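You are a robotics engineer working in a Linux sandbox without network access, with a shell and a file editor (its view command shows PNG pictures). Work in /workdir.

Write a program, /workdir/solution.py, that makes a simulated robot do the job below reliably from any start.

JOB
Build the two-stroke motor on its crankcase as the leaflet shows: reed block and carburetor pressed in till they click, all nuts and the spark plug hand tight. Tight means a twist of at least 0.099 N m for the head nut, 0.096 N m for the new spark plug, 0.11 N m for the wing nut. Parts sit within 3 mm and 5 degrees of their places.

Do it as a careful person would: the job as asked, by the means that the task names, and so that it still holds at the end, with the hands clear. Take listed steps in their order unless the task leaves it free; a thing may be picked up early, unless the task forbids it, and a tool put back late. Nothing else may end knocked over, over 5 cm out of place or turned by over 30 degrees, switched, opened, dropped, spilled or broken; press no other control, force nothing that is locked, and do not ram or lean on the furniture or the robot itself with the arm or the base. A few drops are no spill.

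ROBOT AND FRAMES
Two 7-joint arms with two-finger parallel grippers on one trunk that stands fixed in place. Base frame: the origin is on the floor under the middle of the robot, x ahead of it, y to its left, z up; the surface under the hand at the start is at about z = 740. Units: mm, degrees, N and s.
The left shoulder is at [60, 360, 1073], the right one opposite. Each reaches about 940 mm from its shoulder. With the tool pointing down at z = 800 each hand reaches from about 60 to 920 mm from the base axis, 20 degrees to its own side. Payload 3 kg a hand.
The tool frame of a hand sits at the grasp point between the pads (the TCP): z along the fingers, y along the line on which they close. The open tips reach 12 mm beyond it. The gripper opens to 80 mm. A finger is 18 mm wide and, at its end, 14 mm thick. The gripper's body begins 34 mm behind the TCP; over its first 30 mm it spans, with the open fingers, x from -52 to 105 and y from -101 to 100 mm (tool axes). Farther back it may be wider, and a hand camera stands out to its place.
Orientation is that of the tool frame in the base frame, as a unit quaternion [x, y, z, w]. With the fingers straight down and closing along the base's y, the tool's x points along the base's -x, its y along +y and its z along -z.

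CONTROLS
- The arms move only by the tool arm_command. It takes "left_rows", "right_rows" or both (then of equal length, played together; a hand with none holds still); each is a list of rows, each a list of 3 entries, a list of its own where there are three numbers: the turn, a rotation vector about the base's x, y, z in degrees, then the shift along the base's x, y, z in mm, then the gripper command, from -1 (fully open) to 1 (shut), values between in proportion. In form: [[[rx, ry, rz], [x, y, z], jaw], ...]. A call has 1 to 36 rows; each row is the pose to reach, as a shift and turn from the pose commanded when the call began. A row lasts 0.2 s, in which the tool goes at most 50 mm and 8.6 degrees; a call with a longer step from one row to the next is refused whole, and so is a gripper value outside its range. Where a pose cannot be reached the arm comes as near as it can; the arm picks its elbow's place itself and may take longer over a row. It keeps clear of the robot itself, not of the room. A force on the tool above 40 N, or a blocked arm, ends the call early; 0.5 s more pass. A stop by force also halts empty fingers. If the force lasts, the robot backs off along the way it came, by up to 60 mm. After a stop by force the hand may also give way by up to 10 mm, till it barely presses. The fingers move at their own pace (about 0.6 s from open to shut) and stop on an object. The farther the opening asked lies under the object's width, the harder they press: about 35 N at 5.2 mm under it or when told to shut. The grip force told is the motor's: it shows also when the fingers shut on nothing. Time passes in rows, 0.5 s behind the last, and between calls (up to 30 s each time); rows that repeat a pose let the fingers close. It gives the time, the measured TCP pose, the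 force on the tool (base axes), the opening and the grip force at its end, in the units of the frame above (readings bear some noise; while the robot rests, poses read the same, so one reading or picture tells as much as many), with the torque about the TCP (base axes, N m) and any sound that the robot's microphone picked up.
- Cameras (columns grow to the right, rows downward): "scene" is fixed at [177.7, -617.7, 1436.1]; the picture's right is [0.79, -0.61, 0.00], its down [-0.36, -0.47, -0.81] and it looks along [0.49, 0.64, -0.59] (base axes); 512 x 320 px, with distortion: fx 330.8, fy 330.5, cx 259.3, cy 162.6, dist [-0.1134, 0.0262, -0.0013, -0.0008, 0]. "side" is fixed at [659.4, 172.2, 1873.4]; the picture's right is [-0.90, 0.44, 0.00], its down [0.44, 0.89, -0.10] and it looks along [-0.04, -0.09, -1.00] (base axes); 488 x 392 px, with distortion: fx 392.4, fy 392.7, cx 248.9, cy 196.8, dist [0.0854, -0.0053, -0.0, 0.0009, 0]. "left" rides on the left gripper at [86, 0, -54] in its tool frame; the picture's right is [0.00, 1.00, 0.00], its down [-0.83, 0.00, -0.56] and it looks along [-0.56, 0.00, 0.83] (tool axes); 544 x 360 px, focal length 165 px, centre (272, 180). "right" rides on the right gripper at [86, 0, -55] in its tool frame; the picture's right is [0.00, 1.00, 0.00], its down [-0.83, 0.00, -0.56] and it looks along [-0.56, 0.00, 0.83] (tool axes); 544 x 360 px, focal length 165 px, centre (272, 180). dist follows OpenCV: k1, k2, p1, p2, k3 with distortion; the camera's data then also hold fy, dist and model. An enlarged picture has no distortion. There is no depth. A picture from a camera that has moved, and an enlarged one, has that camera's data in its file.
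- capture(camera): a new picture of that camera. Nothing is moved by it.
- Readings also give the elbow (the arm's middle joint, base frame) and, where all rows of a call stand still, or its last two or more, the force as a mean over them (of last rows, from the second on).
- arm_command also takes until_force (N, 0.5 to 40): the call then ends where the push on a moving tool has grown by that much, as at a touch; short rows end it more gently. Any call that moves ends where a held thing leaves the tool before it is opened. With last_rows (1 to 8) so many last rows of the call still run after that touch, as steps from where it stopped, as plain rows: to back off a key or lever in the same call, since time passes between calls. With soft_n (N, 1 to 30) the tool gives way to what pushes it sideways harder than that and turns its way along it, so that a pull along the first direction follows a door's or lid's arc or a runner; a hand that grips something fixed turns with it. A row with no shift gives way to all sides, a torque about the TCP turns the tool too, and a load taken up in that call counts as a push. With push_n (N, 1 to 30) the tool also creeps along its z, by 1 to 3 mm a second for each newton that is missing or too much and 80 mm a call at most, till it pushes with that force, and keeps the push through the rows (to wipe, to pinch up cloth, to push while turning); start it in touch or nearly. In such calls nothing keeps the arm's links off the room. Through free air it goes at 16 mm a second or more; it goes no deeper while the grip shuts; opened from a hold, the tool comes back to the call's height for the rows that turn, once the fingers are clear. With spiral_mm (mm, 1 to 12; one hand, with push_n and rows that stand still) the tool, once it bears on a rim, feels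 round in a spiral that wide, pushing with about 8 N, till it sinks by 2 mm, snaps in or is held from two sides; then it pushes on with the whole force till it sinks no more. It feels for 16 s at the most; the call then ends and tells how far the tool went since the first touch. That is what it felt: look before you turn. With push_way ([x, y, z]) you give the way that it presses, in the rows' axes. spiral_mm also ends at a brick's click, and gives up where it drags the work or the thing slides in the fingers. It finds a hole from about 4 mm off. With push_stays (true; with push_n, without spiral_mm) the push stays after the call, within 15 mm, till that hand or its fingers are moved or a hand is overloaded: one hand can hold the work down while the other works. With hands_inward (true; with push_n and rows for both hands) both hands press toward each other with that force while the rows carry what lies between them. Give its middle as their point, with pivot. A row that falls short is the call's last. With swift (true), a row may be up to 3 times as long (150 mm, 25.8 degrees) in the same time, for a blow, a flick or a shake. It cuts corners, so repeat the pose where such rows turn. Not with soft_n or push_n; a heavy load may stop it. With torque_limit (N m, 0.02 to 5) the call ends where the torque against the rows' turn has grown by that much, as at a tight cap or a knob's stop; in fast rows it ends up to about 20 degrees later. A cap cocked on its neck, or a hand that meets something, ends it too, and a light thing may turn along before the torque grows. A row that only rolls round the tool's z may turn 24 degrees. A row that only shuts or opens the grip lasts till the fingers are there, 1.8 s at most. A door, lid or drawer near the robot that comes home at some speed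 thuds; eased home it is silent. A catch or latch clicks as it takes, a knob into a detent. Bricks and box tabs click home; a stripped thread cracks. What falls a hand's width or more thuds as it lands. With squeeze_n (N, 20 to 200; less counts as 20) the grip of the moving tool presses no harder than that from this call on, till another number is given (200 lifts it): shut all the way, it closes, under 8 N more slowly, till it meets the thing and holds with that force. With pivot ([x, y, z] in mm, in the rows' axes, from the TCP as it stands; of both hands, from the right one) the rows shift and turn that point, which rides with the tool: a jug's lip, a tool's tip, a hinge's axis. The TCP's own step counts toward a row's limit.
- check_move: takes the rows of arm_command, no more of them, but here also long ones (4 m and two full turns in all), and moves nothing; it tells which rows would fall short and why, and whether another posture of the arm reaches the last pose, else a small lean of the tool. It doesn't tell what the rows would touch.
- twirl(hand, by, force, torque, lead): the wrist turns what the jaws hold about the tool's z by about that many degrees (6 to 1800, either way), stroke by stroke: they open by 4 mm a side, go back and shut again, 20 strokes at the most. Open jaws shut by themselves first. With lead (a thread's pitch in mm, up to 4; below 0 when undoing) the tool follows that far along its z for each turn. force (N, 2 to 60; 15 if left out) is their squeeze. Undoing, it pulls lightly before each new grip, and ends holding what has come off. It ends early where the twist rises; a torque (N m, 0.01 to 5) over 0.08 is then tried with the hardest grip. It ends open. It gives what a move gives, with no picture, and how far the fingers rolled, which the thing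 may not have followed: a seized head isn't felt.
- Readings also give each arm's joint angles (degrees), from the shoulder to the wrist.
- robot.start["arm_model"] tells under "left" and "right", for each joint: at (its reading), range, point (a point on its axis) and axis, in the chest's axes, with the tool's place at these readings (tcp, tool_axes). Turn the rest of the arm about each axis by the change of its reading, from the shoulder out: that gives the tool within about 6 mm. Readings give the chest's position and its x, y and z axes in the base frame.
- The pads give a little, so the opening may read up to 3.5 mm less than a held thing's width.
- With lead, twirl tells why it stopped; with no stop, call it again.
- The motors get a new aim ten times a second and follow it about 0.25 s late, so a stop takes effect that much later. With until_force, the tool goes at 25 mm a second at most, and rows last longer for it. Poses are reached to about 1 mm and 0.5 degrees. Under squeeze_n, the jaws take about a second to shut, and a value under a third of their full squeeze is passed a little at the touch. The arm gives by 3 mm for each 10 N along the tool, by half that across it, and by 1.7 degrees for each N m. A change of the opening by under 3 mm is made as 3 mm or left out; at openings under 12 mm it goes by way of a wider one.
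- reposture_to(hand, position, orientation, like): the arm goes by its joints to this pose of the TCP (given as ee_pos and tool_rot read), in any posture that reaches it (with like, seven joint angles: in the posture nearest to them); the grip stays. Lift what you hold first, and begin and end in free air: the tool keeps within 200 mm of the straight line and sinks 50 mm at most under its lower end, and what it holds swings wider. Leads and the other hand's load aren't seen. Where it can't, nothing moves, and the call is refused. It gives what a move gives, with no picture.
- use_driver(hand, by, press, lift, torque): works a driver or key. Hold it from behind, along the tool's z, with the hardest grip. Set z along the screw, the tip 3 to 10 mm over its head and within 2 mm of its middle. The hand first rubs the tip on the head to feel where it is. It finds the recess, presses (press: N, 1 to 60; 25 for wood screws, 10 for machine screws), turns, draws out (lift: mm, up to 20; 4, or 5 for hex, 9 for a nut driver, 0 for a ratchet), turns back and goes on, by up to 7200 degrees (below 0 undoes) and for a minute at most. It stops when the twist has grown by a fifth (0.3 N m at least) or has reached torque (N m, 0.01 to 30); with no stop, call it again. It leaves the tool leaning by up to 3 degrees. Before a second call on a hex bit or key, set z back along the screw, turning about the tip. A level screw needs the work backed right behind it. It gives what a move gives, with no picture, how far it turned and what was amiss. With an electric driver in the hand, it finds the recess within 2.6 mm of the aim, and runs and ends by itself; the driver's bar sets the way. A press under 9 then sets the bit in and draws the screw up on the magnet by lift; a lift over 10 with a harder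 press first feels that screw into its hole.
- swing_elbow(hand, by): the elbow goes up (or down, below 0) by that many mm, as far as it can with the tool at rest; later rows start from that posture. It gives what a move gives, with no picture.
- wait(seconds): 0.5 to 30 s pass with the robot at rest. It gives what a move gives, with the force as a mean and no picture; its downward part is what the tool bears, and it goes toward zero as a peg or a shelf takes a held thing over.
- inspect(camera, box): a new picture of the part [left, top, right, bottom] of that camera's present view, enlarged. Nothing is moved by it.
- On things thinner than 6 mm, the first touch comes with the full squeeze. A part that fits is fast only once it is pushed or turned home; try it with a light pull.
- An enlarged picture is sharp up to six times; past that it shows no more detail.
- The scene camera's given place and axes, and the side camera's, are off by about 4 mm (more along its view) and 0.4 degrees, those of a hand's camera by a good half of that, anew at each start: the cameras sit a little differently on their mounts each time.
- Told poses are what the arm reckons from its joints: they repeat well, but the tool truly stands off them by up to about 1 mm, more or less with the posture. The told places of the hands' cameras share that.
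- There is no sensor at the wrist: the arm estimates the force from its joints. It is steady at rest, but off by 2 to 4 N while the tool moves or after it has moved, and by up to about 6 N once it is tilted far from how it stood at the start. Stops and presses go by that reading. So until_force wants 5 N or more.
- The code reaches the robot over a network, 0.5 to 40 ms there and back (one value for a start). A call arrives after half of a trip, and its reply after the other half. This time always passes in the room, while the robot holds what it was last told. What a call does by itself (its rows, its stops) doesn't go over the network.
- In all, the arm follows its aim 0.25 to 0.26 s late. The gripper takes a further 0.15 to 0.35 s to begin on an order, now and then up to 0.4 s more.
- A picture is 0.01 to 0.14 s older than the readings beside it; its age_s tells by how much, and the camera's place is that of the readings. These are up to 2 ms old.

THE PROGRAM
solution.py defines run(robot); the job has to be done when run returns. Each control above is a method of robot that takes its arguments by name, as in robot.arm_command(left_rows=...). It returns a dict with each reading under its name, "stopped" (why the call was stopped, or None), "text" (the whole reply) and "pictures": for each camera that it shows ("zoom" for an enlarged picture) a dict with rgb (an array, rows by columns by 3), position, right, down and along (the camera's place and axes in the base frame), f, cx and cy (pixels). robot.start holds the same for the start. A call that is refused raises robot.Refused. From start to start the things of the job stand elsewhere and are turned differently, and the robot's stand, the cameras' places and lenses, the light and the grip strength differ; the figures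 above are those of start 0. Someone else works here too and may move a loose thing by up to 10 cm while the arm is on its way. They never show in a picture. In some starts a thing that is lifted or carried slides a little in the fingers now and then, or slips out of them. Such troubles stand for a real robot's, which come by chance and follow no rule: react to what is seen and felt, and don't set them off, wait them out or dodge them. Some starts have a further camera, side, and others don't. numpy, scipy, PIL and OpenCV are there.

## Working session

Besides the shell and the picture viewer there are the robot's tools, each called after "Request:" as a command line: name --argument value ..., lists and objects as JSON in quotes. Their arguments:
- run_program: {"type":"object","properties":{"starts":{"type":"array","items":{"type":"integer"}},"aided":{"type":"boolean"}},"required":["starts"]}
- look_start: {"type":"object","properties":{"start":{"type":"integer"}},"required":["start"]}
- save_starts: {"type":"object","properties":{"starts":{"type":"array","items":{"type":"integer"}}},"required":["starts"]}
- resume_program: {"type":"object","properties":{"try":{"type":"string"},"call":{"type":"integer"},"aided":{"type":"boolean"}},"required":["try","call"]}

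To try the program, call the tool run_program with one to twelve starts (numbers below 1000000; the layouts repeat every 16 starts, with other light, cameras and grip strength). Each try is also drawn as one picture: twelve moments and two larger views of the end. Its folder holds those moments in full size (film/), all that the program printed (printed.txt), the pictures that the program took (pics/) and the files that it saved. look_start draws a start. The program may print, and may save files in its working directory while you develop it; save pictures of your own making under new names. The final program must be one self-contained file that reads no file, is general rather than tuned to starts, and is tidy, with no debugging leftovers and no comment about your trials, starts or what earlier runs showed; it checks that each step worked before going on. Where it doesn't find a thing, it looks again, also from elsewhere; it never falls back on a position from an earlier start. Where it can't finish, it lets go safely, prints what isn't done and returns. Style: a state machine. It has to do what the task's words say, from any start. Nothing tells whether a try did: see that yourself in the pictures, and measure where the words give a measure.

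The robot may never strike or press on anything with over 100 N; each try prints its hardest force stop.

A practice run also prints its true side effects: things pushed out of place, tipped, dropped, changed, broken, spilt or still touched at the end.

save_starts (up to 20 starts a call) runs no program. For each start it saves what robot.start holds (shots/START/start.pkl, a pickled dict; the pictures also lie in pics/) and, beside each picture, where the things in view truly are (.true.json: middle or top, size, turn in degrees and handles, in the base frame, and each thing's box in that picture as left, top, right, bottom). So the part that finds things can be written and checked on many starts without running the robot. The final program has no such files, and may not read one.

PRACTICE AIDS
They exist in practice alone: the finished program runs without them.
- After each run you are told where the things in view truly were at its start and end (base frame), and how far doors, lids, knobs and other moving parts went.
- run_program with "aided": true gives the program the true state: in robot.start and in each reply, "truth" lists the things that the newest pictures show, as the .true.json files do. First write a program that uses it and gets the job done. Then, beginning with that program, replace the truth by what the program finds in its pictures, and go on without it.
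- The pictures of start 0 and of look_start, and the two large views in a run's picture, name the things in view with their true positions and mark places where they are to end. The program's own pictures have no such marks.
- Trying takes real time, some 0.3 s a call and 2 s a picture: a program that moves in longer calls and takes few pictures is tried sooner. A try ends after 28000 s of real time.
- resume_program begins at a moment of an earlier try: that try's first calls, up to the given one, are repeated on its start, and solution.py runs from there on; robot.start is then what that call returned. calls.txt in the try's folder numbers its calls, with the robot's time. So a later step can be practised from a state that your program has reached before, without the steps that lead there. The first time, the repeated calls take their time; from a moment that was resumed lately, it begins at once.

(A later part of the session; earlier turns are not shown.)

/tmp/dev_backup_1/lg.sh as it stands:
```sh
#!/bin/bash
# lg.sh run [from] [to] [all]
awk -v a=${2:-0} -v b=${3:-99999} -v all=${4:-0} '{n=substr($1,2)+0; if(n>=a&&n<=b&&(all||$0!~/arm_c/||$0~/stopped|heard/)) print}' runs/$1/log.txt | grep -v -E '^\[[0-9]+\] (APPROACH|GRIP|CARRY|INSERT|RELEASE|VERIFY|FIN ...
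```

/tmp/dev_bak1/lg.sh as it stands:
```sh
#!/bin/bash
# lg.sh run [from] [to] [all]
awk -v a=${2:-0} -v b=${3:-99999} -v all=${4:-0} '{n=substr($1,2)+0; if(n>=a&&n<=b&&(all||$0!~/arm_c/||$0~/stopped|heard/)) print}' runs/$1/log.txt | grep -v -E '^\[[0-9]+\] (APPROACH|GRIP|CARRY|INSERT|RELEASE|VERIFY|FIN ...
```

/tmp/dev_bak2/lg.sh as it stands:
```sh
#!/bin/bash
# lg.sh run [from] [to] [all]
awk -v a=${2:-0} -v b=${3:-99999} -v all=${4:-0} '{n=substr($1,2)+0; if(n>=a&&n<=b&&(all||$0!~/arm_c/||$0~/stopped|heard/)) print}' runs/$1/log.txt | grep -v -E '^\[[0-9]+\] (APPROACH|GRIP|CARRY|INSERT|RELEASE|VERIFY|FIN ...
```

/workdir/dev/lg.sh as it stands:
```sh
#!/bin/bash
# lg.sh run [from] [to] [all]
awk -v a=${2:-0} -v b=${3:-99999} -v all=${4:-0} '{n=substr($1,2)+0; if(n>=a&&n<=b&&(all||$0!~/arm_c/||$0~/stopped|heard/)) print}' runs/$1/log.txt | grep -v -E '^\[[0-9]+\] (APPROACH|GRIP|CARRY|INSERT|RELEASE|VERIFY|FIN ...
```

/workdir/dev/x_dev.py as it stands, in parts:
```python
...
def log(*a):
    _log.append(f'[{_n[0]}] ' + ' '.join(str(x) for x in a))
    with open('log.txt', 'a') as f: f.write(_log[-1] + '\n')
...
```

```bash
cd /workdir; cat > dev/rl.sh <<'EOF'
#!/bin/bash
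# rl.sh run from to : recovery log
awk -v a=$2 -v b=$3 '{n=substr($1,2)+0; if(n>=a&&n<=b) print}' runs/$1/log.txt | grep -E "FORCED|NOTE stray|NOTE before|NOTE held|NOTE verify| plan |PRINT|fit [0-9]+ (approach|grip)|SKIPPED|stopped|SURVEY|NOTE first|NOTE spiral|squeeze_n" | grep -v "as much as was asked" | sed -E 's/ +/ /g; s/; the commanded pose is now the measured one//; s/(\[ |\[)/[/g; s/np.float64//g; s/ t0.0//g; s/ F \[.*\] gap/ gap/' | cut -c1-${W:-200}
EOF
chmod +x dev/rl.sh; dev/rl.sh 051_start0 58 140; grep -A1 FORCED runs/051_start0/log.txt | cut -c1-420 | grep -v "^--"
```

```text
[58] FORCED DROP base gasket [717.2 167. 949.6]
[58] PRINT base gasket: dropped on purpose
[74] NOTE stray (714.52,184.24,748.34) y88.3 t4.6 [((0.68), '(714.73,184.16,748.37) y88.3 t4.7', 'base gasket'), ((0.68), '(714.73,184.16,748.36) y88.3 t4.6', 'base gasket'), ((0.68), '(714.73,184.16,
[74] PRINT base gasket: no hand can get at it
[76] SURVEY base gasket 0
[92] plan left 62 (711.93,192.29,760.25) y-90.4 hold (10.00,0.00,4.50) y0.0 rock 0.0 yaw 0 rel 57.5 spot False base gasket -> base gasket 58 grounded 
[94] fit 92 approach GASKET (717.07,189.19,760.25) y-91.0 moved [0.64 -0.1 -0. -0. -0. -0.63] [0.23]
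[94] PRINT base gasket: the base gasket isn't where it was
[98] SURVEY base gasket 0
[114] plan left 69 (715.05,185.58,760.25) y-91.2 hold (10.00,0.00,10.88) y0.0 t10.0 rock 0.0 yaw 0 rel 48.7 spot False base gasket -> base gasket 58 
[116] fit 93 approach GASKET (717.44,187.57,760.24) y-90.6 moved [0.89 -1. -0. 0. -0. 0.63] [0.24]
[116] PRINT base gasket: the base gasket isn't where it was
[120] SURVEY base gasket 0
[136] plan left 80 (713.35,192.90,760.25) y-90.7 hold (22.00,0.00,14.62) y0.0 t15.0 rock 0.0 yaw 60 rel 0.0 spot (535.80,0.00,740.25) y-90.1 base gasket -> base gasket 58 makeshift
[138] fit 94 approach GASKET (711.80,194.21,760.25) y-91.2 moved [-0.05 -0.18 0. 0. 0. -0.48] [0.25]
[138] PRINT base gasket: the base gasket isn't where it was
[138] SKIPPED base gasket
[140] plan left 18 (783.28,232.94,740.25) y-101.2 hold (0.00,0.00,41.00) y0.0 rock 0.0 yaw 0 rel 19.5 spot False cylinder -> cylinder 58 
[58] FORCED DROP base gasket [717.2 167.  949.6]
[58] TRUTH ('base gasket', [714.0, 184.0, 749.0], -92.0, 4, [746.0, 752.0]) ('head gasket', [659.0, 246.0, 761.0], -98.0, 0, [760.0, 762.0])
[277] FORCED DROP washer [686.8 183.6 958.2]
[277] TRUTH ('head washer', [610.0, 388.0, 760.0], -97.0, 0, [758.0, 762.0]) ('head washer', [678.0, 197.0, 752.0], -112.0, 0, [750.0, 754.0]) ('head washer', [597.0, 289.0, 760.0], -98.0, 0, [758.0, 762.0]) ('head washer', [590.0, 239.0, 760.0], -98.0, 0, [758.0, 762.0])
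[439] FORCED DROP washer [657.4 193.1 958. ]
[439] TRUTH ('head washer', [755.0, 53.0, 900.0], -39.0, 0, [898.0, 902.0]) ('head washer', [668.0, 195.0, 752.0], -114.0, 0, [750.0, 754.0]) ('head washer', [648.0, 204.0, 752.0], -70.0, 0, [750.0, 754.0]) ('head washer', [582.0, 241.0, 760.0], -99.0, 0, [758.0, 762.0])
[559] FORCED DROP head nut [719.5   9.6 960.1]
[559] TRUTH ('head nut', [707.0, -6.0, 826.0], -39.0, 0, [820.0, 832.0]) ('head nut', [674.0, -187.0, 746.0], -42.0, 0, [740.0, 752.0]) ('head nut', [648.0, -97.0, 746.0], -31.0, 0, [740.0, 752.0]) ('head nut', [614.0, -288.0, 746.0], -33.0, 0, [740.0, 752.0])
[774] FORCED DROP head nut [671.5  79.6 958.5]
[774] TRUTH ('head nut', [707.0, -6.0, 826.0], -39.0, 0, [820.0, 832.0]) ('head nut', [674.0, -187.0, 746.0], -42.0, 0, [740.0, 752.0]) ('head nut', [755.0, 53.0, 907.0], -177.0, 0, [901.0, 913.0]) ('head nut', [659.0, 73.0, 746.0], -21.0, 0, [740.0, 752.0])
[854] FORCED DROP spark plug [756.9  53.6 987.5]
[854] TRUTH ('new spark plug', [869.0, -39.0, 748.0], -149.0, 90, [736.0, 760.0])
```

```bash
cd /workdir; dev/rl.sh 051_start0 277 545 | grep -v "NOTE held" | head -90
```

```text
[277] FORCED DROP washer [686.8 183.6 958.2]
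[277] PRINT washer: dropped on purpose
[293] NOTE stray (678.20,197.35,750.13) y0.0 [((0.63), '(678.92,197.76,751.27) y-0.0 t1.3', 'washer'), ((0.63), '(678.93,197.75,751.24) y0.1 t1.6', 'washer'), ((0.49), '(680.49,199.20,756.87) y0.0', '
[293] plan left 14 (585.13,242.15,758.25) y-0.0 hold (0.00,0.00,12.70) y-15.0 rock 0.0 yaw 75 rel 7.3 spot False washer -> washer 14.2 grounded 
[295] fit 334 approach WASHER (590.24,238.95,758.25) y0.0 moved [-0.17 0.1 -0. 0. 0. 0. ] [0.79]
[299] fit 335 grip WASHER (590.62,239.08,757.57) y0.0 moved [0.38 0.13 -0.67 0. 0. 0. ] [0.75]
[302] arm_c l 1 {'squeeze_n': 200.0, 'push_n': 4, 'push_way': [-0.0, -0.0, -1.0]} [590.1, 238.8, 770.2] gap 20.5 0.0 t 587.0 stops so far: 1, the hardest at 40 N stopped in row 1 (left hand): the forc
[302] PRINT washer: the grip missed it
[306] SURVEY washer 4
[322] plan left 18 (676.88,197.92,756.87) y0.0 hold (0.00,0.00,12.70) y-60.0 rock 0.0 yaw 120 rel 7.3 spot False washer -> washer 14.2 
[324] fit 336 approach WASHER (676.69,200.35,756.87) y0.0 moved [0.48 -0.21 -0. -0. -0. -0. ] [0.57]
[328] fit 337 grip WASHER (677.81,200.27,755.58) y-0.0 moved [1.12 -0.08 -1.3 0. -0. 0. ] [0.29]
[330] fit 338 grip WASHER (677.95,200.42,755.57) y-0.0 moved [0.13 0.14 -0.01 -0. -0. -0. ] [0.3]
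[331] arm_c l 1 {'squeeze_n': 200.0} [677.8, 199.9, 769.8] gap 0.0 26.8 t 642.6 stops so far: 1, the hardest at 40 N
[331] PRINT washer: the grip missed it
[335] SURVEY washer 4
[351] plan left 18 (668.92,197.66,756.87) y0.0 hold (0.00,0.00,12.70) y-90.0 rock 0.0 yaw 150 rel 7.3 spot False washer -> washer 14.2 
[353] fit 339 approach WASHER (669.14,198.30,756.87) y0.0 moved [0.23 -0.68 -0. -0. -0. -0. ] [0.6]
[357] fit 340 grip WASHER (669.11,196.76,755.39) y-0.0 moved [-0.03 -1.54 -1.49 -0. 0. -0. ] [0.18]
[357] PRINT washer: it isn't between the fingers
[361] SURVEY washer 4
[377] plan left 18 (607.92,387.76,756.87) y-0.0 hold (0.00,0.00,12.70) y-90.0 rock 0.0 yaw 150 rel 7.3 spot False washer -> washer 14.2 
[379] fit 341 approach WASHER (608.46,386.36,756.87) y-0.0 moved [-0.13 -0.09 -0. 0. -0. 0. ] [0.83]
[383] fit 342 grip WASHER (608.05,387.69,757.82) y-0.0 moved [-0.41 1.33 0.95 -0. -0. -0. ] [0.73]
[385] fit 343 grip WASHER (607.90,387.61,757.46) y0.0 moved [-0.14 -0.08 -0.36 -0. -0. -0. ] [0.75]
[386] arm_c l 1 {'squeeze_n': 200.0} [608.1, 387.4, 769.5] gap 13.1 34.9 t 755.8 stops so far: 1, the hardest at 40 N
[386] NOTE before [0.12 -0.03 11.81] plan [0. 0. 12.7]
[395] NOTE first down to 8.12 False
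[399] NOTE verify [-0.31 -0.01 -0.14] [0.46 -0.02 -0. ] 0.73
[399] plan left 24 (667.68,200.43,756.87) y0.0 hold (0.00,0.00,12.70) y-90.0 rock 0.0 yaw 165 rel 7.3 spot False washer -> washer 14.2 
[401] fit 349 approach WASHER (669.48,198.37,756.87) y0.0 moved [-0.18 -0.07 -0. -0. 0. 0. ] [0.62]
[405] fit 350 grip WASHER (669.45,197.17,755.87) y0.0 moved [-0.03 -1.21 -1.01 0. -0. -0. ] [0.17]
[405] PRINT washer: it isn't between the fingers
[409] SURVEY washer 5
[425] plan left 24 (591.07,289.88,756.83) y0.0 hold (0.00,0.00,12.70) y-90.0 rock 0.0 yaw 165 rel 7.3 spot False washer -> washer 14.2 
[427] fit 351 approach WASHER (590.83,288.45,756.83) y0.0 moved [-0.25 -0.11 -0. 0. 0. 0. ] [0.83]
[431] fit 352 grip WASHER (591.06,288.79,757.98) y-0.0 moved [0.24 0.34 1.16 -0. -0. -0. ] [0.73]
[432] arm_c l 1 {'squeeze_n': 200.0} [591.5, 288.3, 769.6] gap 13.1 34.3 t 838.3 stops so far: 1, the hardest at 40 N
[432] NOTE before [0.34 -0.51 11.53] plan [0. 0. 12.7]
[439] FORCED DROP washer [657.4 193.1 958. ]
[439] PRINT washer: dropped on purpose
[455] NOTE stray (647.81,203.58,750.13) y-0.0 [((0.77), '(648.23,203.10,750.19) y0.0 t1.5', 'washer'), ((0.77), '(648.23,203.09,750.19) y-0.0 t1.5', 'washer'), ((0.44), '(650.30,204.76,756.83) y-0.0',
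[455] plan left 31 (669.94,195.60,756.83) y-0.0 hold (0.00,0.00,12.70) y75.0 rock 0.0 yaw 0 rel 7.3 spot False washer -> washer 14.2 grounded 
[457] fit 384 approach WASHER (667.98,192.08,756.83) y0.0 moved [0.03 0.43 -0. 0. -0. 0. ] [0.59]
[461] fit 385 grip WASHER (668.18,193.84,755.19) y-0.0 moved [0.19 1.76 -1.63 -0. -0. -0. ] [0.2]
[461] PRINT washer: it isn't between the fingers
[465] SURVEY washer 5
[481] plan left 24 (667.98,192.08,756.83) y0.0 hold (0.00,0.00,12.70) y-90.0 rock 0.0 yaw 165 rel 7.3 spot False washer -> washer 14.2 
[483] fit 386 approach WASHER (669.34,198.74,756.82) y-0.0 moved [0.03 -0.59 -0. -0. -0. -0. ] [0.61]
[487] fit 387 grip WASHER (669.09,198.73,756.43) y-0.0 moved [-0.25 -0.02 -0.39 0. 0. -0. ] [0.22]
[487] PRINT washer: it isn't between the fingers
[491] SURVEY washer 5
[507] plan left 76 (582.24,241.20,756.83) y0.0 hold (0.00,0.00,14.08) y-75.0 t10.0 rock 0.0 yaw 135 rel 0.0 spot (535.96,0.00,738.83) y-90.2 washer -> washer 14.2 grounded makeshift
[509] fit 388 approach WASHER (582.68,239.58,756.83) y0.0 moved [-0.22 -0.3 -0. 0. 0. -0. ] [0.81]
[513] fit 389 grip WASHER (582.51,240.17,757.52) y0.0 moved [-0.17 0.59 0.7 -0. 0. 0. ] [0.73]
[515] arm_c l 1 {'squeeze_n': 200.0} [582.7, 239.5, 767.5] gap 12.8 35.2 t 989.3 stops so far: 1, the hardest at 40 N
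[515] NOTE before [-1.29 -0.17 9.89] plan [-2.45 0. 13.87]
[523] plan left 14 (536.37,0.26,738.83) y45.0 hold (0.00,0.00,12.70) y-75.0 rock 0.0 yaw 150 rel 7.3 spot False washer -> washer 14.2 grounded 
[525] fit 392 approach WASHER (536.30,0.42,738.83) y45.0 moved [-0.08 0.16 0. 0. 0. 0. ] [0.83]
[529] fit 393 grip WASHER (536.11,0.65,739.61) y45.0 moved [-0.18 0.23 0.78 -0. -0. 0. ] [0.75]
[532] arm_c l 1 {'squeeze_n': 200.0, 'push_n': 4, 'push_way': [-0.0, -0.0, -1.0]} [536.2, -0.2, 753.0] gap 12.5 34.8 t 1013.0 stops so far: 1, the hardest at 40 N
[532] NOTE before [0.5 0.17 13.68] plan [0. 0. 12.7]
[541] NOTE first down to 6.82 False
[545] NOTE verify [-0.21 -0.05 0.23] [0.24 -0.14 -0. ] 0.41
[545] plan left 0 (602.42,-135.93,739.63) y-22.8 hold (0.00,0.00,14.00) y-30.0 rock 0.0 yaw 90 rel 0.0 spot False head nut -> head nut 13 
```

```bash
cd /workdir; dev/rl.sh 051_start0 559 1010 | grep -v "NOTE held\|twirl" | W=170 cut -c1-190 | head -70
```

```text
[559] FORCED DROP head nut [719.5 9.6 960.1]
[559] PRINT head nut: dropped on purpose
[581] NOTE stray (650.83,-89.98,752.88) y-2.6 []
[601] NOTE stray (675.32,-180.45,752.88) y-10.9 []
[608] NOTE stray (618.92,-276.76,752.88) y-8.6 []
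[615] NOTE stray (897.39,-10.36,753.04) y91.0 []
[615] PRINT head nut: the head nut isn't in sight
[617] SURVEY head nut 6
[652] NOTE stray (780.69,-230.62,768.18) y-155.7 []
[659] NOTE stray (647.92,-88.97,752.88) y-178.3 []
[691] NOTE stray (671.87,-177.01,752.88) y-10.7 []
[698] NOTE stray (647.11,-89.17,752.88) y1.5 []
[698] PRINT head nut: the head nut isn't in sight
[700] SURVEY head nut 6
[715] plan left 1 (648.06,-96.70,739.63) y-2.4 hold (0.00,0.00,14.00) y-90.0 rock 0.0 yaw 150 rel 0.0 spot False head nut -> head nut 13 
[717] fit 898 approach NUT (648.47,-97.42,739.64) y-1.1 moved [-0.25 -0.06 0.01 -0. -0. 1.26] [0.78]
[721] fit 899 grip NUT (648.75,-96.29,739.51) y-1.0 moved [0.28 1.13 -0.13 0. -0. 0.08] [0.82]
[723] fit 900 grip NUT (648.59,-96.66,739.61) y-1.1 moved [-0.17 -0.36 0.11 0. 0. -0.1 ] [0.81]
[724] arm_c l 1 {'squeeze_n': 200.0} [648.6, -96.2, 753.3] gap 14.1 34.9 t 1342.5 stops so far: 1, the hardest at 40 N
[724] NOTE before [-0.32 -0.1 13.66] plan [0. 0. 14.]
[733] NOTE first down to 6.56 True
[741] NOTE verify [0.01 0. -1.24] [0.08 0.13 -27.22] 0.71
[741] plan right 0 (614.73,-287.11,739.63) y-6.7 hold (0.00,0.00,14.00) y30.0 rock 0.0 yaw 90 rel 0.0 spot (536.10,0.00,738.42) y-90.1 head nut -> head nut 13 
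[744] fit 906 approach NUT (613.67,-286.86,739.64) y-3.4 moved [0.25 0.25 0. 0. -0. 3.27] [0.74]
[748] fit 907 grip NUT (614.05,-287.75,739.39) y-3.5 moved [0.39 -0.89 -0.24 0. -0. -0.1 ] [0.81]
[750] fit 908 grip NUT (614.06,-287.78,739.08) y-3.4 moved [0.01 -0.03 -0.32 0. -0. 0.12] [0.8]
[751] arm_c r 1 {'squeeze_n': 200.0} [613.9, -288.0, 753.8] gap 14.1 35.0 t 1581.3 stops so far: 1, the hardest at 40 N
[751] NOTE before [-0.04 0.41 15.04] plan [0. 0. 14.]
[759] plan left 0 (536.48,0.06,738.42) y0.0 hold (0.00,0.00,14.00) y-30.0 rock 0.0 yaw 105 rel 0.0 spot False head nut -> head nut 13 
[762] fit 911 approach NUT (538.54,-0.19,738.43) y-0.7 moved [0.07 -0.24 0.01 -0. -0. -0.69] [0.76]
[765] arm_c l 9 {'until_force': 10} [538.7, -0.1, 752.7] gap 25.3 0.1 t 1613.6 stops so far: 2, the hardest at 40 N stopped in row 9 (left hand): the force on the tool passed its limit at 40
[766] fit 912 grip NUT (537.84,0.11,739.28) y-0.5 moved [-0.69 0.3 0.85 0. 0. 0.2 ] [0.8]
[767] arm_c l 1 {'squeeze_n': 200.0} [538.6, -0.1, 752.7] gap 14.1 35.2 t 1614.7 stops so far: 2, the hardest at 40 N
[767] NOTE before [0.9 -0.09 13.37] plan [0. 0. 14.]
[774] FORCED DROP head nut [671.5 79.6 958.5]
[774] PRINT head nut: dropped on purpose
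[793] NOTE stray (659.87,72.69,738.42) y10.1 [((0.62), '(659.45,72.78,741.92) y8.7 t0.5', 'head nut'), ((0.62), '(659.44,72.78,741.93) y8.8 t0.5', 'head nut')]
[793] plan right 0 (673.70,-186.61,739.63) y-12.9 hold (0.00,0.00,14.00) y30.0 rock 0.0 yaw 90 rel 0.0 spot (536.10,0.00,738.42) y-90.1 head nut -> head nut 13 
[796] fit 990 approach NUT (672.45,-186.99,739.63) y-11.8 moved [0.07 0.27 -0.01 -0. 0. 1.05] [0.76]
[800] fit 991 grip NUT (673.01,-186.76,739.08) y-12.0 moved [0.56 0.23 -0.55 0. -0. -0.19] [0.82]
[802] fit 992 grip NUT (673.23,-186.90,739.17) y-12.0 moved [0.22 -0.14 0.09 0. -0. -0. ] [0.81]
[803] arm_c r 1 {'squeeze_n': 200.0} [673.2, -187.4, 753.8] gap 14.1 35.2 t 1672.4 stops so far: 2, the hardest at 40 N
[803] NOTE before [-0.17 0.27 14.56] plan [0. 0. 14.]
[811] plan left 0 (535.94,0.72,738.42) y0.0 hold (0.00,0.00,14.00) y-30.0 rock 0.0 yaw 105 rel 0.0 spot False head nut -> head nut 13 
[814] fit 995 approach NUT (537.55,0.67,738.43) y-0.2 moved [0.29 -0.05 0.01 -0. -0. -0.25] [0.76]
[818] fit 996 grip NUT (536.80,1.08,739.23) y-0.0 moved [-0.74 0.41 0.8 0. 0. 0.23] [0.82]
[820] fit 997 grip NUT (537.11,0.95,739.39) y-0.1 moved [0.31 -0.14 0.16 0. 0. -0.06] [0.8]
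[821] arm_c l 1 {'squeeze_n': 200.0} [536.7, 1.3, 752.2] gap 14.1 35.2 t 1706.8 stops so far: 2, the hardest at 40 N
[821] NOTE before [-0.59 -0.25 13.01] plan [0. 0. 14.]
[830] NOTE first down to 7.16 True
[838] NOTE verify [-0.06 0.02 -0.28] [-0.2 -0.24 -29.84] 0.71
[838] plan right 53 (928.26,-163.73,765.63) y-14.7 hold (0.00,0.00,41.48) y-165.0 t40.0 rock 0.0 yaw 45 rel 0.0 spot False spark plug -> spark plug 10.9 
[842] fit 1003 approach PLUG (928.69,-164.29,765.63) y-16.2 moved [0.43 0.35 -0. 0. 0. -1.51] [0.61]
[846] fit 1004 grip PLUG (929.28,-163.80,766.99) y-16.3 moved [0.59 0.48 1.36 -0. -0. -0.07] [0.65]
[847] arm_c r 1 {'squeeze_n': 200.0} [929.2, -164.4, 807.0] gap 9.0 34.4 t 1948.9 stops so far: 2, the hardest at 40 N
[847] NOTE before [-25.42 -0.72 30.58] plan [-26.66 0. 31.77]
[854] FORCED DROP spark plug [756.9 53.6 987.5]
[854] PRINT spark plug: dropped on purpose
[859] NOTE verify [-0.01 -0.03 -4.87] [0.17 0.27 -7.94] 0.1
[861] NOTE verify [-0.01 0.04 -2.66] [-0.16 0.13 -7.09] 0.05
[863] NOTE verify [-0.01 0.01 0.03] [-0.23 0.12 -13.96] 0.03
[863] PRINT spark plug: it isn't on the motor
[865] SURVEY spark plug 8
[912] NOTE stray (928.07,236.32,788.67) y35.7 [((0.37), '(976.36,185.40,869.42) y179.9 t12.2', 'F1')]
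[912] plan left 84 (674.56,214.02,756.28) y-0.0 hold (0.00,0.00,15.05) y-60.0 t20.0 rock 0.0 yaw 120 rel 0.0 spot (535.82,0.00,738.28) y-90.1 washer -> washer 14.2 grounded makeshift
[914] fit 1133 approach WASHER (673.03,216.34,756.28) y0.0 moved [0.45 -0.32 -0. -0. -0. 0. ] [0.64]
[918] fit 1134 grip WASHER (673.89,213.31,748.75) y-0.0 moved [0.86 -3.03 -7.53 0. 0. -0. ] [0.77]
[920] fit 1135 grip WASHER (674.64,213.07,748.25) y0.0 moved [0.75 -0.24 -0.5 0. 0. 0. ] [0.77]
[922] arm_c l 1 {'squeeze_n': 200.0} [673.9, 213.2, 767.9] gap 0.0 25.6 t 2065.7 stops so far: 2, the hardest at 40 N
[922] PRINT spark plug: the grip missed it
```

```bash
cd /workdir; grep -A1 FORCED runs/051_start2/log.txt | cut -c1-330 | grep -v "^--" | tail -6; dev/rl.sh 051_start2 541 704 | grep -v "twirl" | cut -c1-200 | head -60
```

```text
[329] FORCED DROP head nut [681.   -0.  960.9]
[329] TRUTH ('head nut', [338.0, -34.0, 6.0], 152.0, 90, [-3.0, 16.0]) ('head nut', [587.0, -146.0, 746.0], -86.0, 0, [740.0, 752.0]) ('head nut', [652.0, -202.0, 746.0], -27.0, 0, [740.0, 752.0]) ('head nut', [631.0, -304.0, 746.0], -61.0, 0, [740.0, 752.0])
[448] FORCED DROP head nut [647.5  89.7 960.2]
[448] TRUTH ('head nut', [338.0, -34.0, 6.0], 152.0, 90, [-3.0, 16.0]) ('head nut', [755.0, 53.0, 909.0], -100.0, 0, [903.0, 915.0]) ('head nut', [652.0, -202.0, 746.0], -27.0, 0, [740.0, 752.0]) ('head nut', [633.0, 86.0, 746.0], -15.0, 0, [740.0, 752.0])
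[541] FORCED DROP spark plug [756.7  53.5 987.5]
[541] TRUTH ('new spark plug', [855.0, -66.0, 748.0], 54.0, 90, [736.0, 760.0])
[541] FORCED DROP spark plug [756.7 53.5 987.5]
[541] PRINT spark plug: dropped on purpose
[546] NOTE verify [0.03 0.04 -2.56] [0.64 0.43 -15.76] 0.14
[548] NOTE verify [-0.01 -0.05 -3.5 ] [1.12 -0.2 -13.77] 0.12
[550] NOTE verify [-0.03 0.05 -1.82] [0.44 -0.2 -18.89] 0.1
[550] PRINT spark plug: it isn't on the motor
[552] SURVEY spark plug 8
[594] arm_c l 10 [762.8, -21.1, 879.6] gap 79.9 0.1 t 1353.7 stops so far: 1, the hardest at 40 N stopped in row 10 (left hand): the force on the tool passed its limit at 40 N (the readings are from a
[594] PRINT spark plug: stopped in row 10 (left hand): the force on the tool passed its limit at 40 N (the readings are from after the stop)
[596] SURVEY spark plug 8
[623] arm_c l 24 [763.5, -20.3, 877.1] gap 79.9 0.1 t 1420.1 stops so far: 2, the hardest at 44 N stopped in row 24 (left hand): the force on the tool passed its limit at 44 N (the readings are from a
[623] PRINT spark plug: stopped in row 24 (left hand): the force on the tool passed its limit at 44 N (the readings are from after the stop)
[625] SURVEY spark plug 8
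[663] NOTE stray (759.43,-59.15,745.82) y-109.6 []
[670] NOTE stray (752.54,-56.73,745.82) y-110.1 []
[677] NOTE stray (536.66,60.71,739.42) y-16.7 [((0.75), '(536.63,60.64,739.49) y-15.8 t0.5', 'head nut'), ((0.75), '(536.63,60.64,739.49) y-15.8 t0.5', 'head nut'), ((0.75), '(536.63,60.64,739.49) y-1
[704] arm_c l 10 [762.1, -17.3, 886.4] gap 79.9 0.2 t 1572.3 stops so far: 3, the hardest at 44 N stopped in row 10 (left hand): the force on the tool passed its limit at 40 N (the readings are from a
[704] PRINT spark plug: stopped in row 10 (left hand): the force on the tool passed its limit at 40 N (the readings are from after the stop)
[704] SKIPPED spark plug
```

```bash
cd /workdir; W=200 dev/lg.sh 051_start2 586 595 1; echo; W=220 dev/lg.sh 051_start9 862 881 1 | cut -c1-260; grep -h "^\[870\]" runs/051_start9/log.txt | cut -c1-600
```

```text
[592] fit 714 stray_poses PLUG (691.46,-61.68,761.82) y7.9 t0.0 moved [-0.24 0.27 -0. -0. 0. -4.12] [0.27]
[592] fit 715 stray_poses PLUG (734.79,-27.54,829.84) y5.0 t0.0 moved [-0.41 -0.09 -0. 0. -0. 4.95] [0.18]
[592] fit 716 stray_poses PLUG (736.79,-138.22,760.85) y3.5 t0.0 moved [0.09 0.23 0. 0. -0. 3.47] [0.09]
[592] fit 717 stray_poses PLUG (718.91,-117.12,760.85) y25.9 t0.0 moved [0.2 0.33 0. 0. 0. 1.89] [0.22]
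[592] fit 718 stray_poses PLUG (712.70,137.55,755.96) y0.0 t0.0 moved [0. 0. 0. 0. 0. 0.] [0]
[592] fit 719 stray_poses PLUG (773.75,-61.67,755.81) y-1.3 t0.0 moved [1.05 0.28 -0. 0. 0. -1.26] [0.21]
[592] fit 720 stray_poses PLUG (554.84,-5.02,749.42) y8.1 t0.0 moved [-0.36 -0.07 -0. -0. 0. -3.86] [0.15]
[592] fit 721 stray_poses PLUG (705.20,223.05,749.42) y12.0 t0.0 moved [0. 0. 0. 0. 0. 0.] [0]
[592] fit 722 stray_poses PLUG (916.81,208.20,753.20) y13.1 t0.0 moved [0.11 0.16 0. -0. 0. 1.07] [0.21]
[592] fit 723 stray_poses PLUG (941.58,-17.39,749.42) y-2.7 t0.0 moved [-0.63 -0.43 -0. 0. 0. -2.7 ] [0.23]
[592] fit 724 stray_poses PLUG (973.13,114.01,833.74) y17.7 t0.0 moved [-0.57 0.47 -0. -0. -0. 5.69] [0.16]
[592] fit 725 stray_poses PLUG (705.20,212.55,749.42) y12.0 t0.0 moved [0. 0. 0. 0. 0. 0.] [0]
[592] fit 726 stray_poses PLUG (844.59,-75.98,749.42) y-21.0 t0.0 moved [-0.11 -0.53 -0. 0. 0. 2.99] [0.12]
[592] fit 727 stray_poses PLUG (704.82,234.01,760.04) y10.5 t0.0 moved [-0.38 0.46 0. -0. -0. -1.49] [0]
[592] fit 728 stray_poses PLUG (555.16,50.17,749.42) y-8.3 t0.0 moved [-0.04 -0.38 -0. 0. 0. 3.73] [0.17]
[592] fit 729 stray_poses PLUG (691.23,6.71,755.87) y3.2 t0.0 moved [1.03 -0.34 -0. 0. -0. 3.23] [0.14]
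[592] fit 730 stray_poses PLUG (712.70,143.55,755.96) y24.0 t0.0 moved [0. 0. 0. 0. 0. 0.] [0]
[592] fit 731 stray_poses PLUG (700.78,33.92,829.89) y5.6 t0.0 moved [0.08 -0.12 -0. 0. 0. -6.38] [0.14]
[592] fit 732 stray_poses PLUG (734.76,-27.84,829.84) y-2.1 t0.0 moved [-0.44 -0.38 -0. 0. 0. 9.87] [0.17]
[592] fit 733 stray_poses PLUG (974.59,-32.27,807.76) y-17.6 t0.0 moved [-2.11 -0.32 -0. 0. -0. -5.58] [0.17]
[592] fit 734 stray_poses F1 (857.88,-67.74,739.42) y144.0 t0.0 moved [-0.32 0.21 -0. 0. 0. 0.02] [0.64]
[592] fit 735 stray_poses F1 (857.88,-67.74,739.42) y144.0 t0.0 moved [1.18 0.21 -0. 0. 0. -0.01] [0.64]
[592] fit 736 stray_poses F1 (910.53,254.76,743.20) y-95.7 t0.0 moved [-0.17 3.21 0. -0. 0. -1.83] [0.3]
[592] fit 737 stray_poses F1 (911.76,237.24,741.90) y-95.7 t0.0 moved [-0.44 3.69 0. -0. 0. -1.74] [0.33]
[592] fit 738 stray_poses F1 (908.58,287.89,745.80) y99.4 t0.0 moved [-0.62 0.34 -0. -0. -0. -0.75] [0.25]
[592] fit 739 stray_poses F1 (736.70,223.05,739.42) y-178.4 t0.0 moved [0. 0. 0. 0. 0. 0.] [0]
[592] fit 740 stray_poses F1 (600.76,315.82,758.04) y89.5 t0.0 moved [0.56 -0.23 -0. 0. 0. -1.25] [0.42]
[592] fit 741 stray_poses F1 (614.19,222.72,739.42) y174.3 t0.0 moved [0.49 -0.32 -0. -0. -0. -0.97] [0.37]
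[592] fit 742 stray_poses F1 (601.71,268.51,758.04) y90.0 t0.0 moved [0.01 0.46 -0. 0. -0. -0.82] [0.42]
[592] fit 743 stray_poses F1 (916.74,135.62,739.42) y100.2 t0.0 moved [0.03 2.58 0. -0. -0. 0.01] [0.39]
[592] fit 744 stray_poses F1 (948.04,-26.91,749.70) y11.6 t0.0 moved [-0.17 0.54 0. -0. -0. 2.24] [0.42]
[592] fit 745 stray_poses F1 (788.02,-37.13,745.83) y83.3 t0.0 moved [0.31 0.82 0. 0. -0. -1.22] [0.32]
[592] fit 746 stray_poses F1 (975.82,-30.47,799.06) y4.5 t0.0 moved [-0.88 -0.02 -0. 0. -0. -1.73] [0.27]
[592] fit 747 stray_poses F1 (961.99,-30.29,770.48) y-170.7 t0.0 moved [1.78 1.66 0. -0. 0. 4.61] [0.33]
[592] fit 748 stray_poses F1 (925.21,108.34,739.42) y99.0 t0.0 moved [-0.5 -0.71 -0. -0. -0. -1.18] [0.41]
[592] fit 749 stray_poses F1 (942.97,171.78,778.28) y44.3 t0.0 moved [2.27 2.73 0. -0. 0. 3.56] [0.29]
[592] fit 750 stray_poses F1 (736.70,202.05,739.42) y-175.3 t0.0 moved [0. 0. 0. 0. 0. 0.] [0]
[592] fit 751 stray_poses F1 (694.77,221.59,739.42) y-3.4 t0.0 moved [0.07 -1.46 -0. 0. 0. -0.31] [0.2]
[592] fit 752 stray_poses F1 (694.74,69.95,811.91) y-81.1 t0.0 moved [0.03 -0.1 -0. -0. -0. 0.32] [0.36]
[592] fit 753 stray_poses F1 (736.70,73.14,901.91) y-19.0 t0.0 moved [-0.01 0.09 0. 0. 0. -0.24] [0.19]
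[593] arm_c l 22 [757.1, -7.5, 998.8] F [0.0, 0.4, 0.5] M [0.05, 0.11, -0.22] gap 79.9 0.1 t 1351.0 
[594] arm_c l 10 [762.8, -21.1, 879.6] F [-0.7, -1.7, 1.9] M [0.12, 0.04, -0.15] gap 79.9 0.1 t 1353.7 stops so far: 1, the hardest at 40 N stopped in row 10 (left hand): the force on the tool passed 
[594] PRINT spark plug: stopped in row 10 (left hand): the force on the tool passed its limit at 40 N (the readings are from after the stop)
[594] RECOVER spark plug 8
[595] TRUTH ('new spark plug', [855.0, -66.0, 748.0], 54.0, 90, [736.0, 760.0])

[862] twirl l 0 {'by': 1800, 'force': 15, 'torque': 0.16, 'lead': 1.0} [715.1, 106.7, 916.0] F [-0.8, -0.4, -0.3] M [-0.08, -0.03, 0.14] gap 21.6 0.1 t 1621.6 stops so far: 4, the hardest at 40 N fingers rolled: 111.0 st
[863] twirl l 0 {'by': 1800, 'force': 15, 'torque': 0.16, 'lead': 1.0} [715.2, 106.8, 916.0] F [-0.6, 0.3, -0.8] M [-0.07, -0.09, 0.24] gap 21.6 0.0 t 1633.4 stops so far: 4, the hardest at 40 N fingers rolled: 2.0 strok
[864] arm_c l 1 [715.2, 106.8, 916.0] F [-0.6, 0.3, -0.8] M [-0.07, -0.09, 0.24] gap 24.8 0.0 t 1634.6 stops so far: 4, the hardest at 40 N
[865] arm_c l 5 [714.9, 107.2, 960.0] F [-0.6, 0.5, -0.6] M [-0.32, -0.11, 0.19] gap 24.8 0.0 t 1636.1 stops so far: 4, the hardest at 40 N
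[866] arm_c l 1 [714.8, 106.7, 960.4] F [-0.5, 0.4, -0.8] M [-0.24, -0.13, 0.12] gap 79.6 0.1 t 1637.4 stops so far: 4, the hardest at 40 N
[867] fit 1724 seen_on_guide NUT (715.45,106.84,901.51) y-59.9 t1.0 moved [-0.18 0.18 -1.13 -0.96 -0.33 15.15] [0.79]
[867] NOTE verify [-0.26 -0.01 -1.13] [-0.84 -0.57 -14.85] 0.79
[867] TRUTH ('head nut', [606.0, 46.0, 747.0], 59.0, 90, [740.0, 753.0]) ('head nut', [715.0, 107.0, 909.0], -90.0, 0, [903.0, 915.0]) ('head nut', [-1155.0, 25.0, 6.0], -117.0, 0, [0.0, 12.0]) ('head nut', [632.0, -186.
[867] CHOOSE spark plug 8
[867] plan right 25 (878.36,-142.61,764.66) y-2.1 t0.0 hold (0.00,0.00,41.18) y180.0 t25.0 rock 0.0 yaw 60 rel 0.0 spot False spark plug -> spark plug 10.9 
[868] arm_c l 22 [390.2, 329.7, 1112.9] F [-0.5, 0.1, -0.6] M [-0.31, -0.03, 0.15] gap 79.6 0.0 t 1672.4 stops so far: 4, the hardest at 40 N
[869] arm_c r 24 [857.5, -149.8, 1111.5] F [-3.8, 0.7, -0.6] M [-0.04, -0.59, 0.23] gap 80.0 0.0 t 1678.0 stops so far: 4, the hardest at 40 N
[870] arm_c r 7 [861.7, -148.1, 1112.6] F [-2.8, 1.0, 0.7] M [0.14, -0.35, 0.17] gap 80.0 0.1 t 1678.8 stops so far: 4, the hardest at 40 N
[870] PRINT spark plug: the arm fell short
[870] RECOVER spark plug 8
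[871] TRUTH ('new spark plug', [878.0, -142.0, 789.0], -92.0, 0, [756.0, 822.0])
[872] TRUTH ('new spark plug', [878.0, -142.0, 789.0], -92.0, 0, [756.0, 822.0])
[873] arm_c r 1 [861.7, -148.6, 1112.6] F [-2.5, 1.4, 0.9] M [0.03, -0.33, 0.15] gap 80.0 0.1 t 1679.6 stops so far: 4, the hardest at 40 N
[874] arm_c r 4 [860.5, -150.6, 1117.8] F [-1.8, -0.8, -0.1] M [0.3, -0.34, 0.15] gap 80.0 0.1 t 1680.3 stops so far: 4, the hardest at 40 N
[874] SURVEY spark plug 8
[875] arm_c r 23 [848.0, -146.0, 1117.3] F [-1.1, 2.0, 0.4] M [0.02, -0.21, 0.02] gap 80.0 0.1 t 1681.7 stops so far: 4, the hardest at 40 N
[875] PRINT spark plug: the arm fell short
[875] RECOVER spark plug 8
[876] TRUTH ('new spark plug', [878.0, -142.0, 789.0], -92.0, 0, [756.0, 822.0])
[877] TRUTH ('new spark plug', [878.0, -142.0, 789.0], -92.0, 0, [756.0, 822.0])
[877] SURVEY spark plug 8
[878] arm_c r 24 [840.7, -143.1, 1117.5] F [-2.2, 0.5, 0.9] M [0.33, -0.36, 0.16] gap 80.0 0.1 t 1683.0 stops so far: 4, the hardest at 40 N
[878] PRINT spark plug: the arm fell short
[878] RECOVER spark plug 8
[879] TRUTH ('new spark plug', [878.0, -142.0, 789.0], -92.0, 0, [756.0, 822.0])
[880] TRUTH ('new spark plug', [878.0, -142.0, 789.0], -92.0, 0, [756.0, 822.0])
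[880] SURVEY spark plug 8
[881] arm_c r 22 [832.2, -141.9, 1117.3] F [-1.0, -0.8, 0.4] M [0.15, -0.2, 0.31] gap 80.0 0.0 t 1684.5 stops so far: 4, the hardest at 40 N
[881] PRINT spark plug: the arm fell short
[881] SKIPPED spark plug
[881] END 1996
[870]     arm_c r 7  [861.7, -148.1, 1112.6] F [-2.8, 1.0, 0.7] M [0.14, -0.35, 0.17] gap 80.0 0.1 t 1678.8 stops so far: 4, the hardest at 40 N
[870] PRINT spark plug: the arm fell short
[870] RECOVER spark plug 8
```

```bash
cd /workdir; grep -A1 FORCED runs/051_start9/log.txt | cut -c1-330 | grep -v "^--" | head -8 | tail -4; dev/rl.sh 051_start9 242 360 | grep -v "twirl" | sed -E 's/stops so far.*N//' | cut -c1-180 | head -50;  grep -A1 FORCED runs/051_start6/log.txt | cut -c1-330 | grep -v "^--"
```

```text
[242] FORCED DROP washer [669.  267.6 958.7]
[242] TRUTH ('head washer', [642.0, 395.0, 760.0], -95.0, 0, [758.0, 762.0]) ('head washer', [663.0, 279.0, 752.0], -102.0, 0, [750.0, 754.0]) ('head washer', [634.0, 295.0, 760.0], -95.0, 0, [758.0, 762.0]) ('head washer', [630.0, 245.0, 760.0], -95.0, 0, [758.0, 762.0])
[390] FORCED DROP washer [687.9 219.8 958.7]
[390] TRUTH ('head washer', [686.0, 231.0, 762.0], -104.0, 0, [760.0, 764.0]) ('head washer', [663.0, 280.0, 752.0], -102.0, 0, [750.0, 754.0]) ('head washer', [634.0, 296.0, 760.0], -95.0, 0, [758.0, 762.0]) ('head washer', [630.0, 246.0, 760.0], -95.0, 0, [758.0, 762.0])
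[242] FORCED DROP washer [669. 267.6 958.7]
[242] PRINT washer: dropped on purpose
[256] NOTE stray (663.85,279.64,750.36) y0.0 [((0.79), '(663.87,279.43,749.51) y-0.0 t2.0', 'washer'), ((0.79), '(663.87,279.43,749.51) y0.1 t2.0', 'washer'), ((0.79), '(663.86,279
[256] plan left 14 (642.46,395.14,757.58) y0.0 hold (0.00,0.00,12.70) y0.0 rock 0.0 yaw 60 rel 7.3 spot False washer -> washer 14.2 grounded 
[258] fit 252 approach WASHER (642.29,395.54,757.58) y0.0 moved [-0.17 -0.26 0. 0. 0. -0. ] [0.79]
[262] fit 253 grip WASHER (642.29,395.10,757.55) y-0.0 moved [-0. -0.44 -0.03 -0. 0. -0. ] [0.8]
[265] arm_c l 1 {'squeeze_n': 200.0, 'push_n': 4, 'push_way': [-0.0, -0.0, -1.0]} [642.2, 395.1, 770.9] gap 13.0 38.9 t 457.0  stopped in row 1 (left hand): the for
[265] NOTE before [-0.12 -0.21 13.43] plan [0. 0. 12.7]
[266] PRINT washer: it slipped out
[280] NOTE stray (642.74,394.46,757.86) y0.0 [((0.81), '(642.76,395.25,757.86) y0.0', 'washer'), ((0.72), '(642.83,394.85,757.16) y-0.0 t1.5', 'washer'), ((0.72), '(642.83,394.85,7
[280] plan left 14 (642.76,395.25,757.86) y0.0 hold (0.00,0.00,12.70) y0.0 rock 0.0 yaw 60 rel 7.3 spot False washer -> washer 14.2 grounded 
[282] fit 284 approach WASHER (642.47,394.69,757.86) y0.0 moved [0.37 0.11 0. 0. 0. 0. ] [0.79]
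[286] fit 285 grip WASHER (642.49,394.64,757.66) y0.0 moved [0.02 -0.05 -0.2 0. 0. 0. ] [0.77]
[288] fit 286 grip WASHER (642.68,394.66,757.59) y0.0 moved [0.2 0.01 -0.07 -0. 0. 0. ] [0.78]
[291] arm_c l 1 {'squeeze_n': 200.0, 'push_n': 4, 'push_way': [-0.0, -0.0, -1.0]} [642.2, 395.4, 770.9] gap 19.7 3.2 t 489.8  stopped in row 1 (left hand): the forc
[291] PRINT washer: the grip missed it
[295] SURVEY washer 4
[311] plan left 12 (662.62,284.91,757.86) y0.0 hold (0.00,0.00,5.70) y0.0 rock 0.0 yaw 60 rel 7.3 spot False washer -> washer 14.2 grounded 
[313] fit 287 approach WASHER (659.49,280.75,757.86) y-0.0 moved [0.17 -0.2 -0. 0. -0. -0. ] [0.49]
[317] fit 288 grip WASHER (657.12,280.83,759.54) y-0.0 moved [-2.37 0.08 1.68 0. -0. -0. ] [0.22]
[317] PRINT washer: it isn't between the fingers
[321] SURVEY washer 4
[337] plan left 14 (630.46,247.37,757.86) y-0.0 hold (0.00,0.00,12.70) y-15.0 rock 0.0 yaw 75 rel 7.3 spot False washer -> washer 14.2 grounded 
[339] fit 289 approach WASHER (630.26,246.78,757.86) y-0.0 moved [-0.19 0.06 0. 0. 0. -0. ] [0.81]
[343] fit 290 grip WASHER (630.36,246.73,757.60) y0.0 moved [0.09 -0.05 -0.26 0. 0. -0. ] [0.79]
[346] arm_c l 1 {'squeeze_n': 200.0, 'push_n': 4, 'push_way': [-0.0, -0.0, -1.0]} [631.0, 246.7, 770.7] gap 18.1 0.0 t 598.6  stopped in row 1 (left hand): the forc
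[346] PRINT washer: the grip missed it
[346] SKIPPED washer
[348] plan left 12 (664.79,280.08,757.86) y0.0 hold (0.00,0.00,5.70) y-15.0 rock 0.0 yaw 90 rel 7.3 spot False washer -> washer 14.2 grounded 
[350] fit 291 approach WASHER (659.50,281.90,757.86) y0.0 moved [0.65 -0.16 -0. -0. -0. -0. ] [0.52]
[354] fit 292 grip WASHER (659.14,281.68,757.46) y0.0 moved [-0.35 -0.21 -0.4 -0. -0. -0. ] [0.24]
[354] PRINT washer: it isn't between the fingers
[358] SURVEY washer 5
[95] FORCED DROP base gasket [701.9 250.7 947.2]
[95] TRUTH ('base gasket', [700.0, 261.0, 762.0], -81.0, 0, [762.0, 763.0]) ('head gasket', [708.0, 273.0, 761.0], -76.0, 0, [760.0, 762.0])
[284] FORCED DROP head gasket [725.3 123.3 959.5]
[284] TRUTH ('base gasket', [557.0, -125.0, 743.0], 21.0, 4, [740.0, 747.0]) ('head gasket', [884.0, 192.0, 741.0], 4.0, 0, [740.0, 742.0])
[549] FORCED DROP washer [618.1 125.  957.6]
[549] TRUTH ('head washer', [622.0, 153.0, 742.0], -131.0, 180, [740.0, 744.0]) ('head washer', [595.0, 120.0, 742.0], -96.0, 0, [740.0, 744.0]) ('head washer', [535.0, -140.0, 748.0], 37.0, 4, [745.0, 751.0])
[601] FORCED DROP head nut [719.   32.1 958.2]
[601] TRUTH ('head nut', [630.0, -110.0, 746.0], -108.0, 0, [740.0, 752.0]) ('head nut', [711.0, 27.0, 826.0], -32.0, 0, [820.0, 832.0]) ('head nut', [709.0, -250.0, 746.0], -82.0, 0, [740.0, 752.0]) ('head nut', [627.0, -188.0, 746.0], -62.0, 0, [740.0, 752.0])
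[701] FORCED DROP head nut [ 647.5 -118.1  959. ]
[701] TRUTH ('head nut', [711.0, 27.0, 826.0], -32.0, 0, [820.0, 832.0]) ('head nut', [709.0, -250.0, 746.0], -82.0, 0, [740.0, 752.0]) ('head nut', [643.0, -133.0, 746.0], -55.0, 0, [740.0, 752.0]) ('wing nut', [614.0, -315.0, 749.0], -61.0, 0, [740.0, 758.0])
[803] FORCED DROP spark plug [834.8 -58.9 988.9]
[803] TRUTH ('new spark plug', [888.0, -85.0, 748.0], -109.0, 90, [740.0, 756.0])
```

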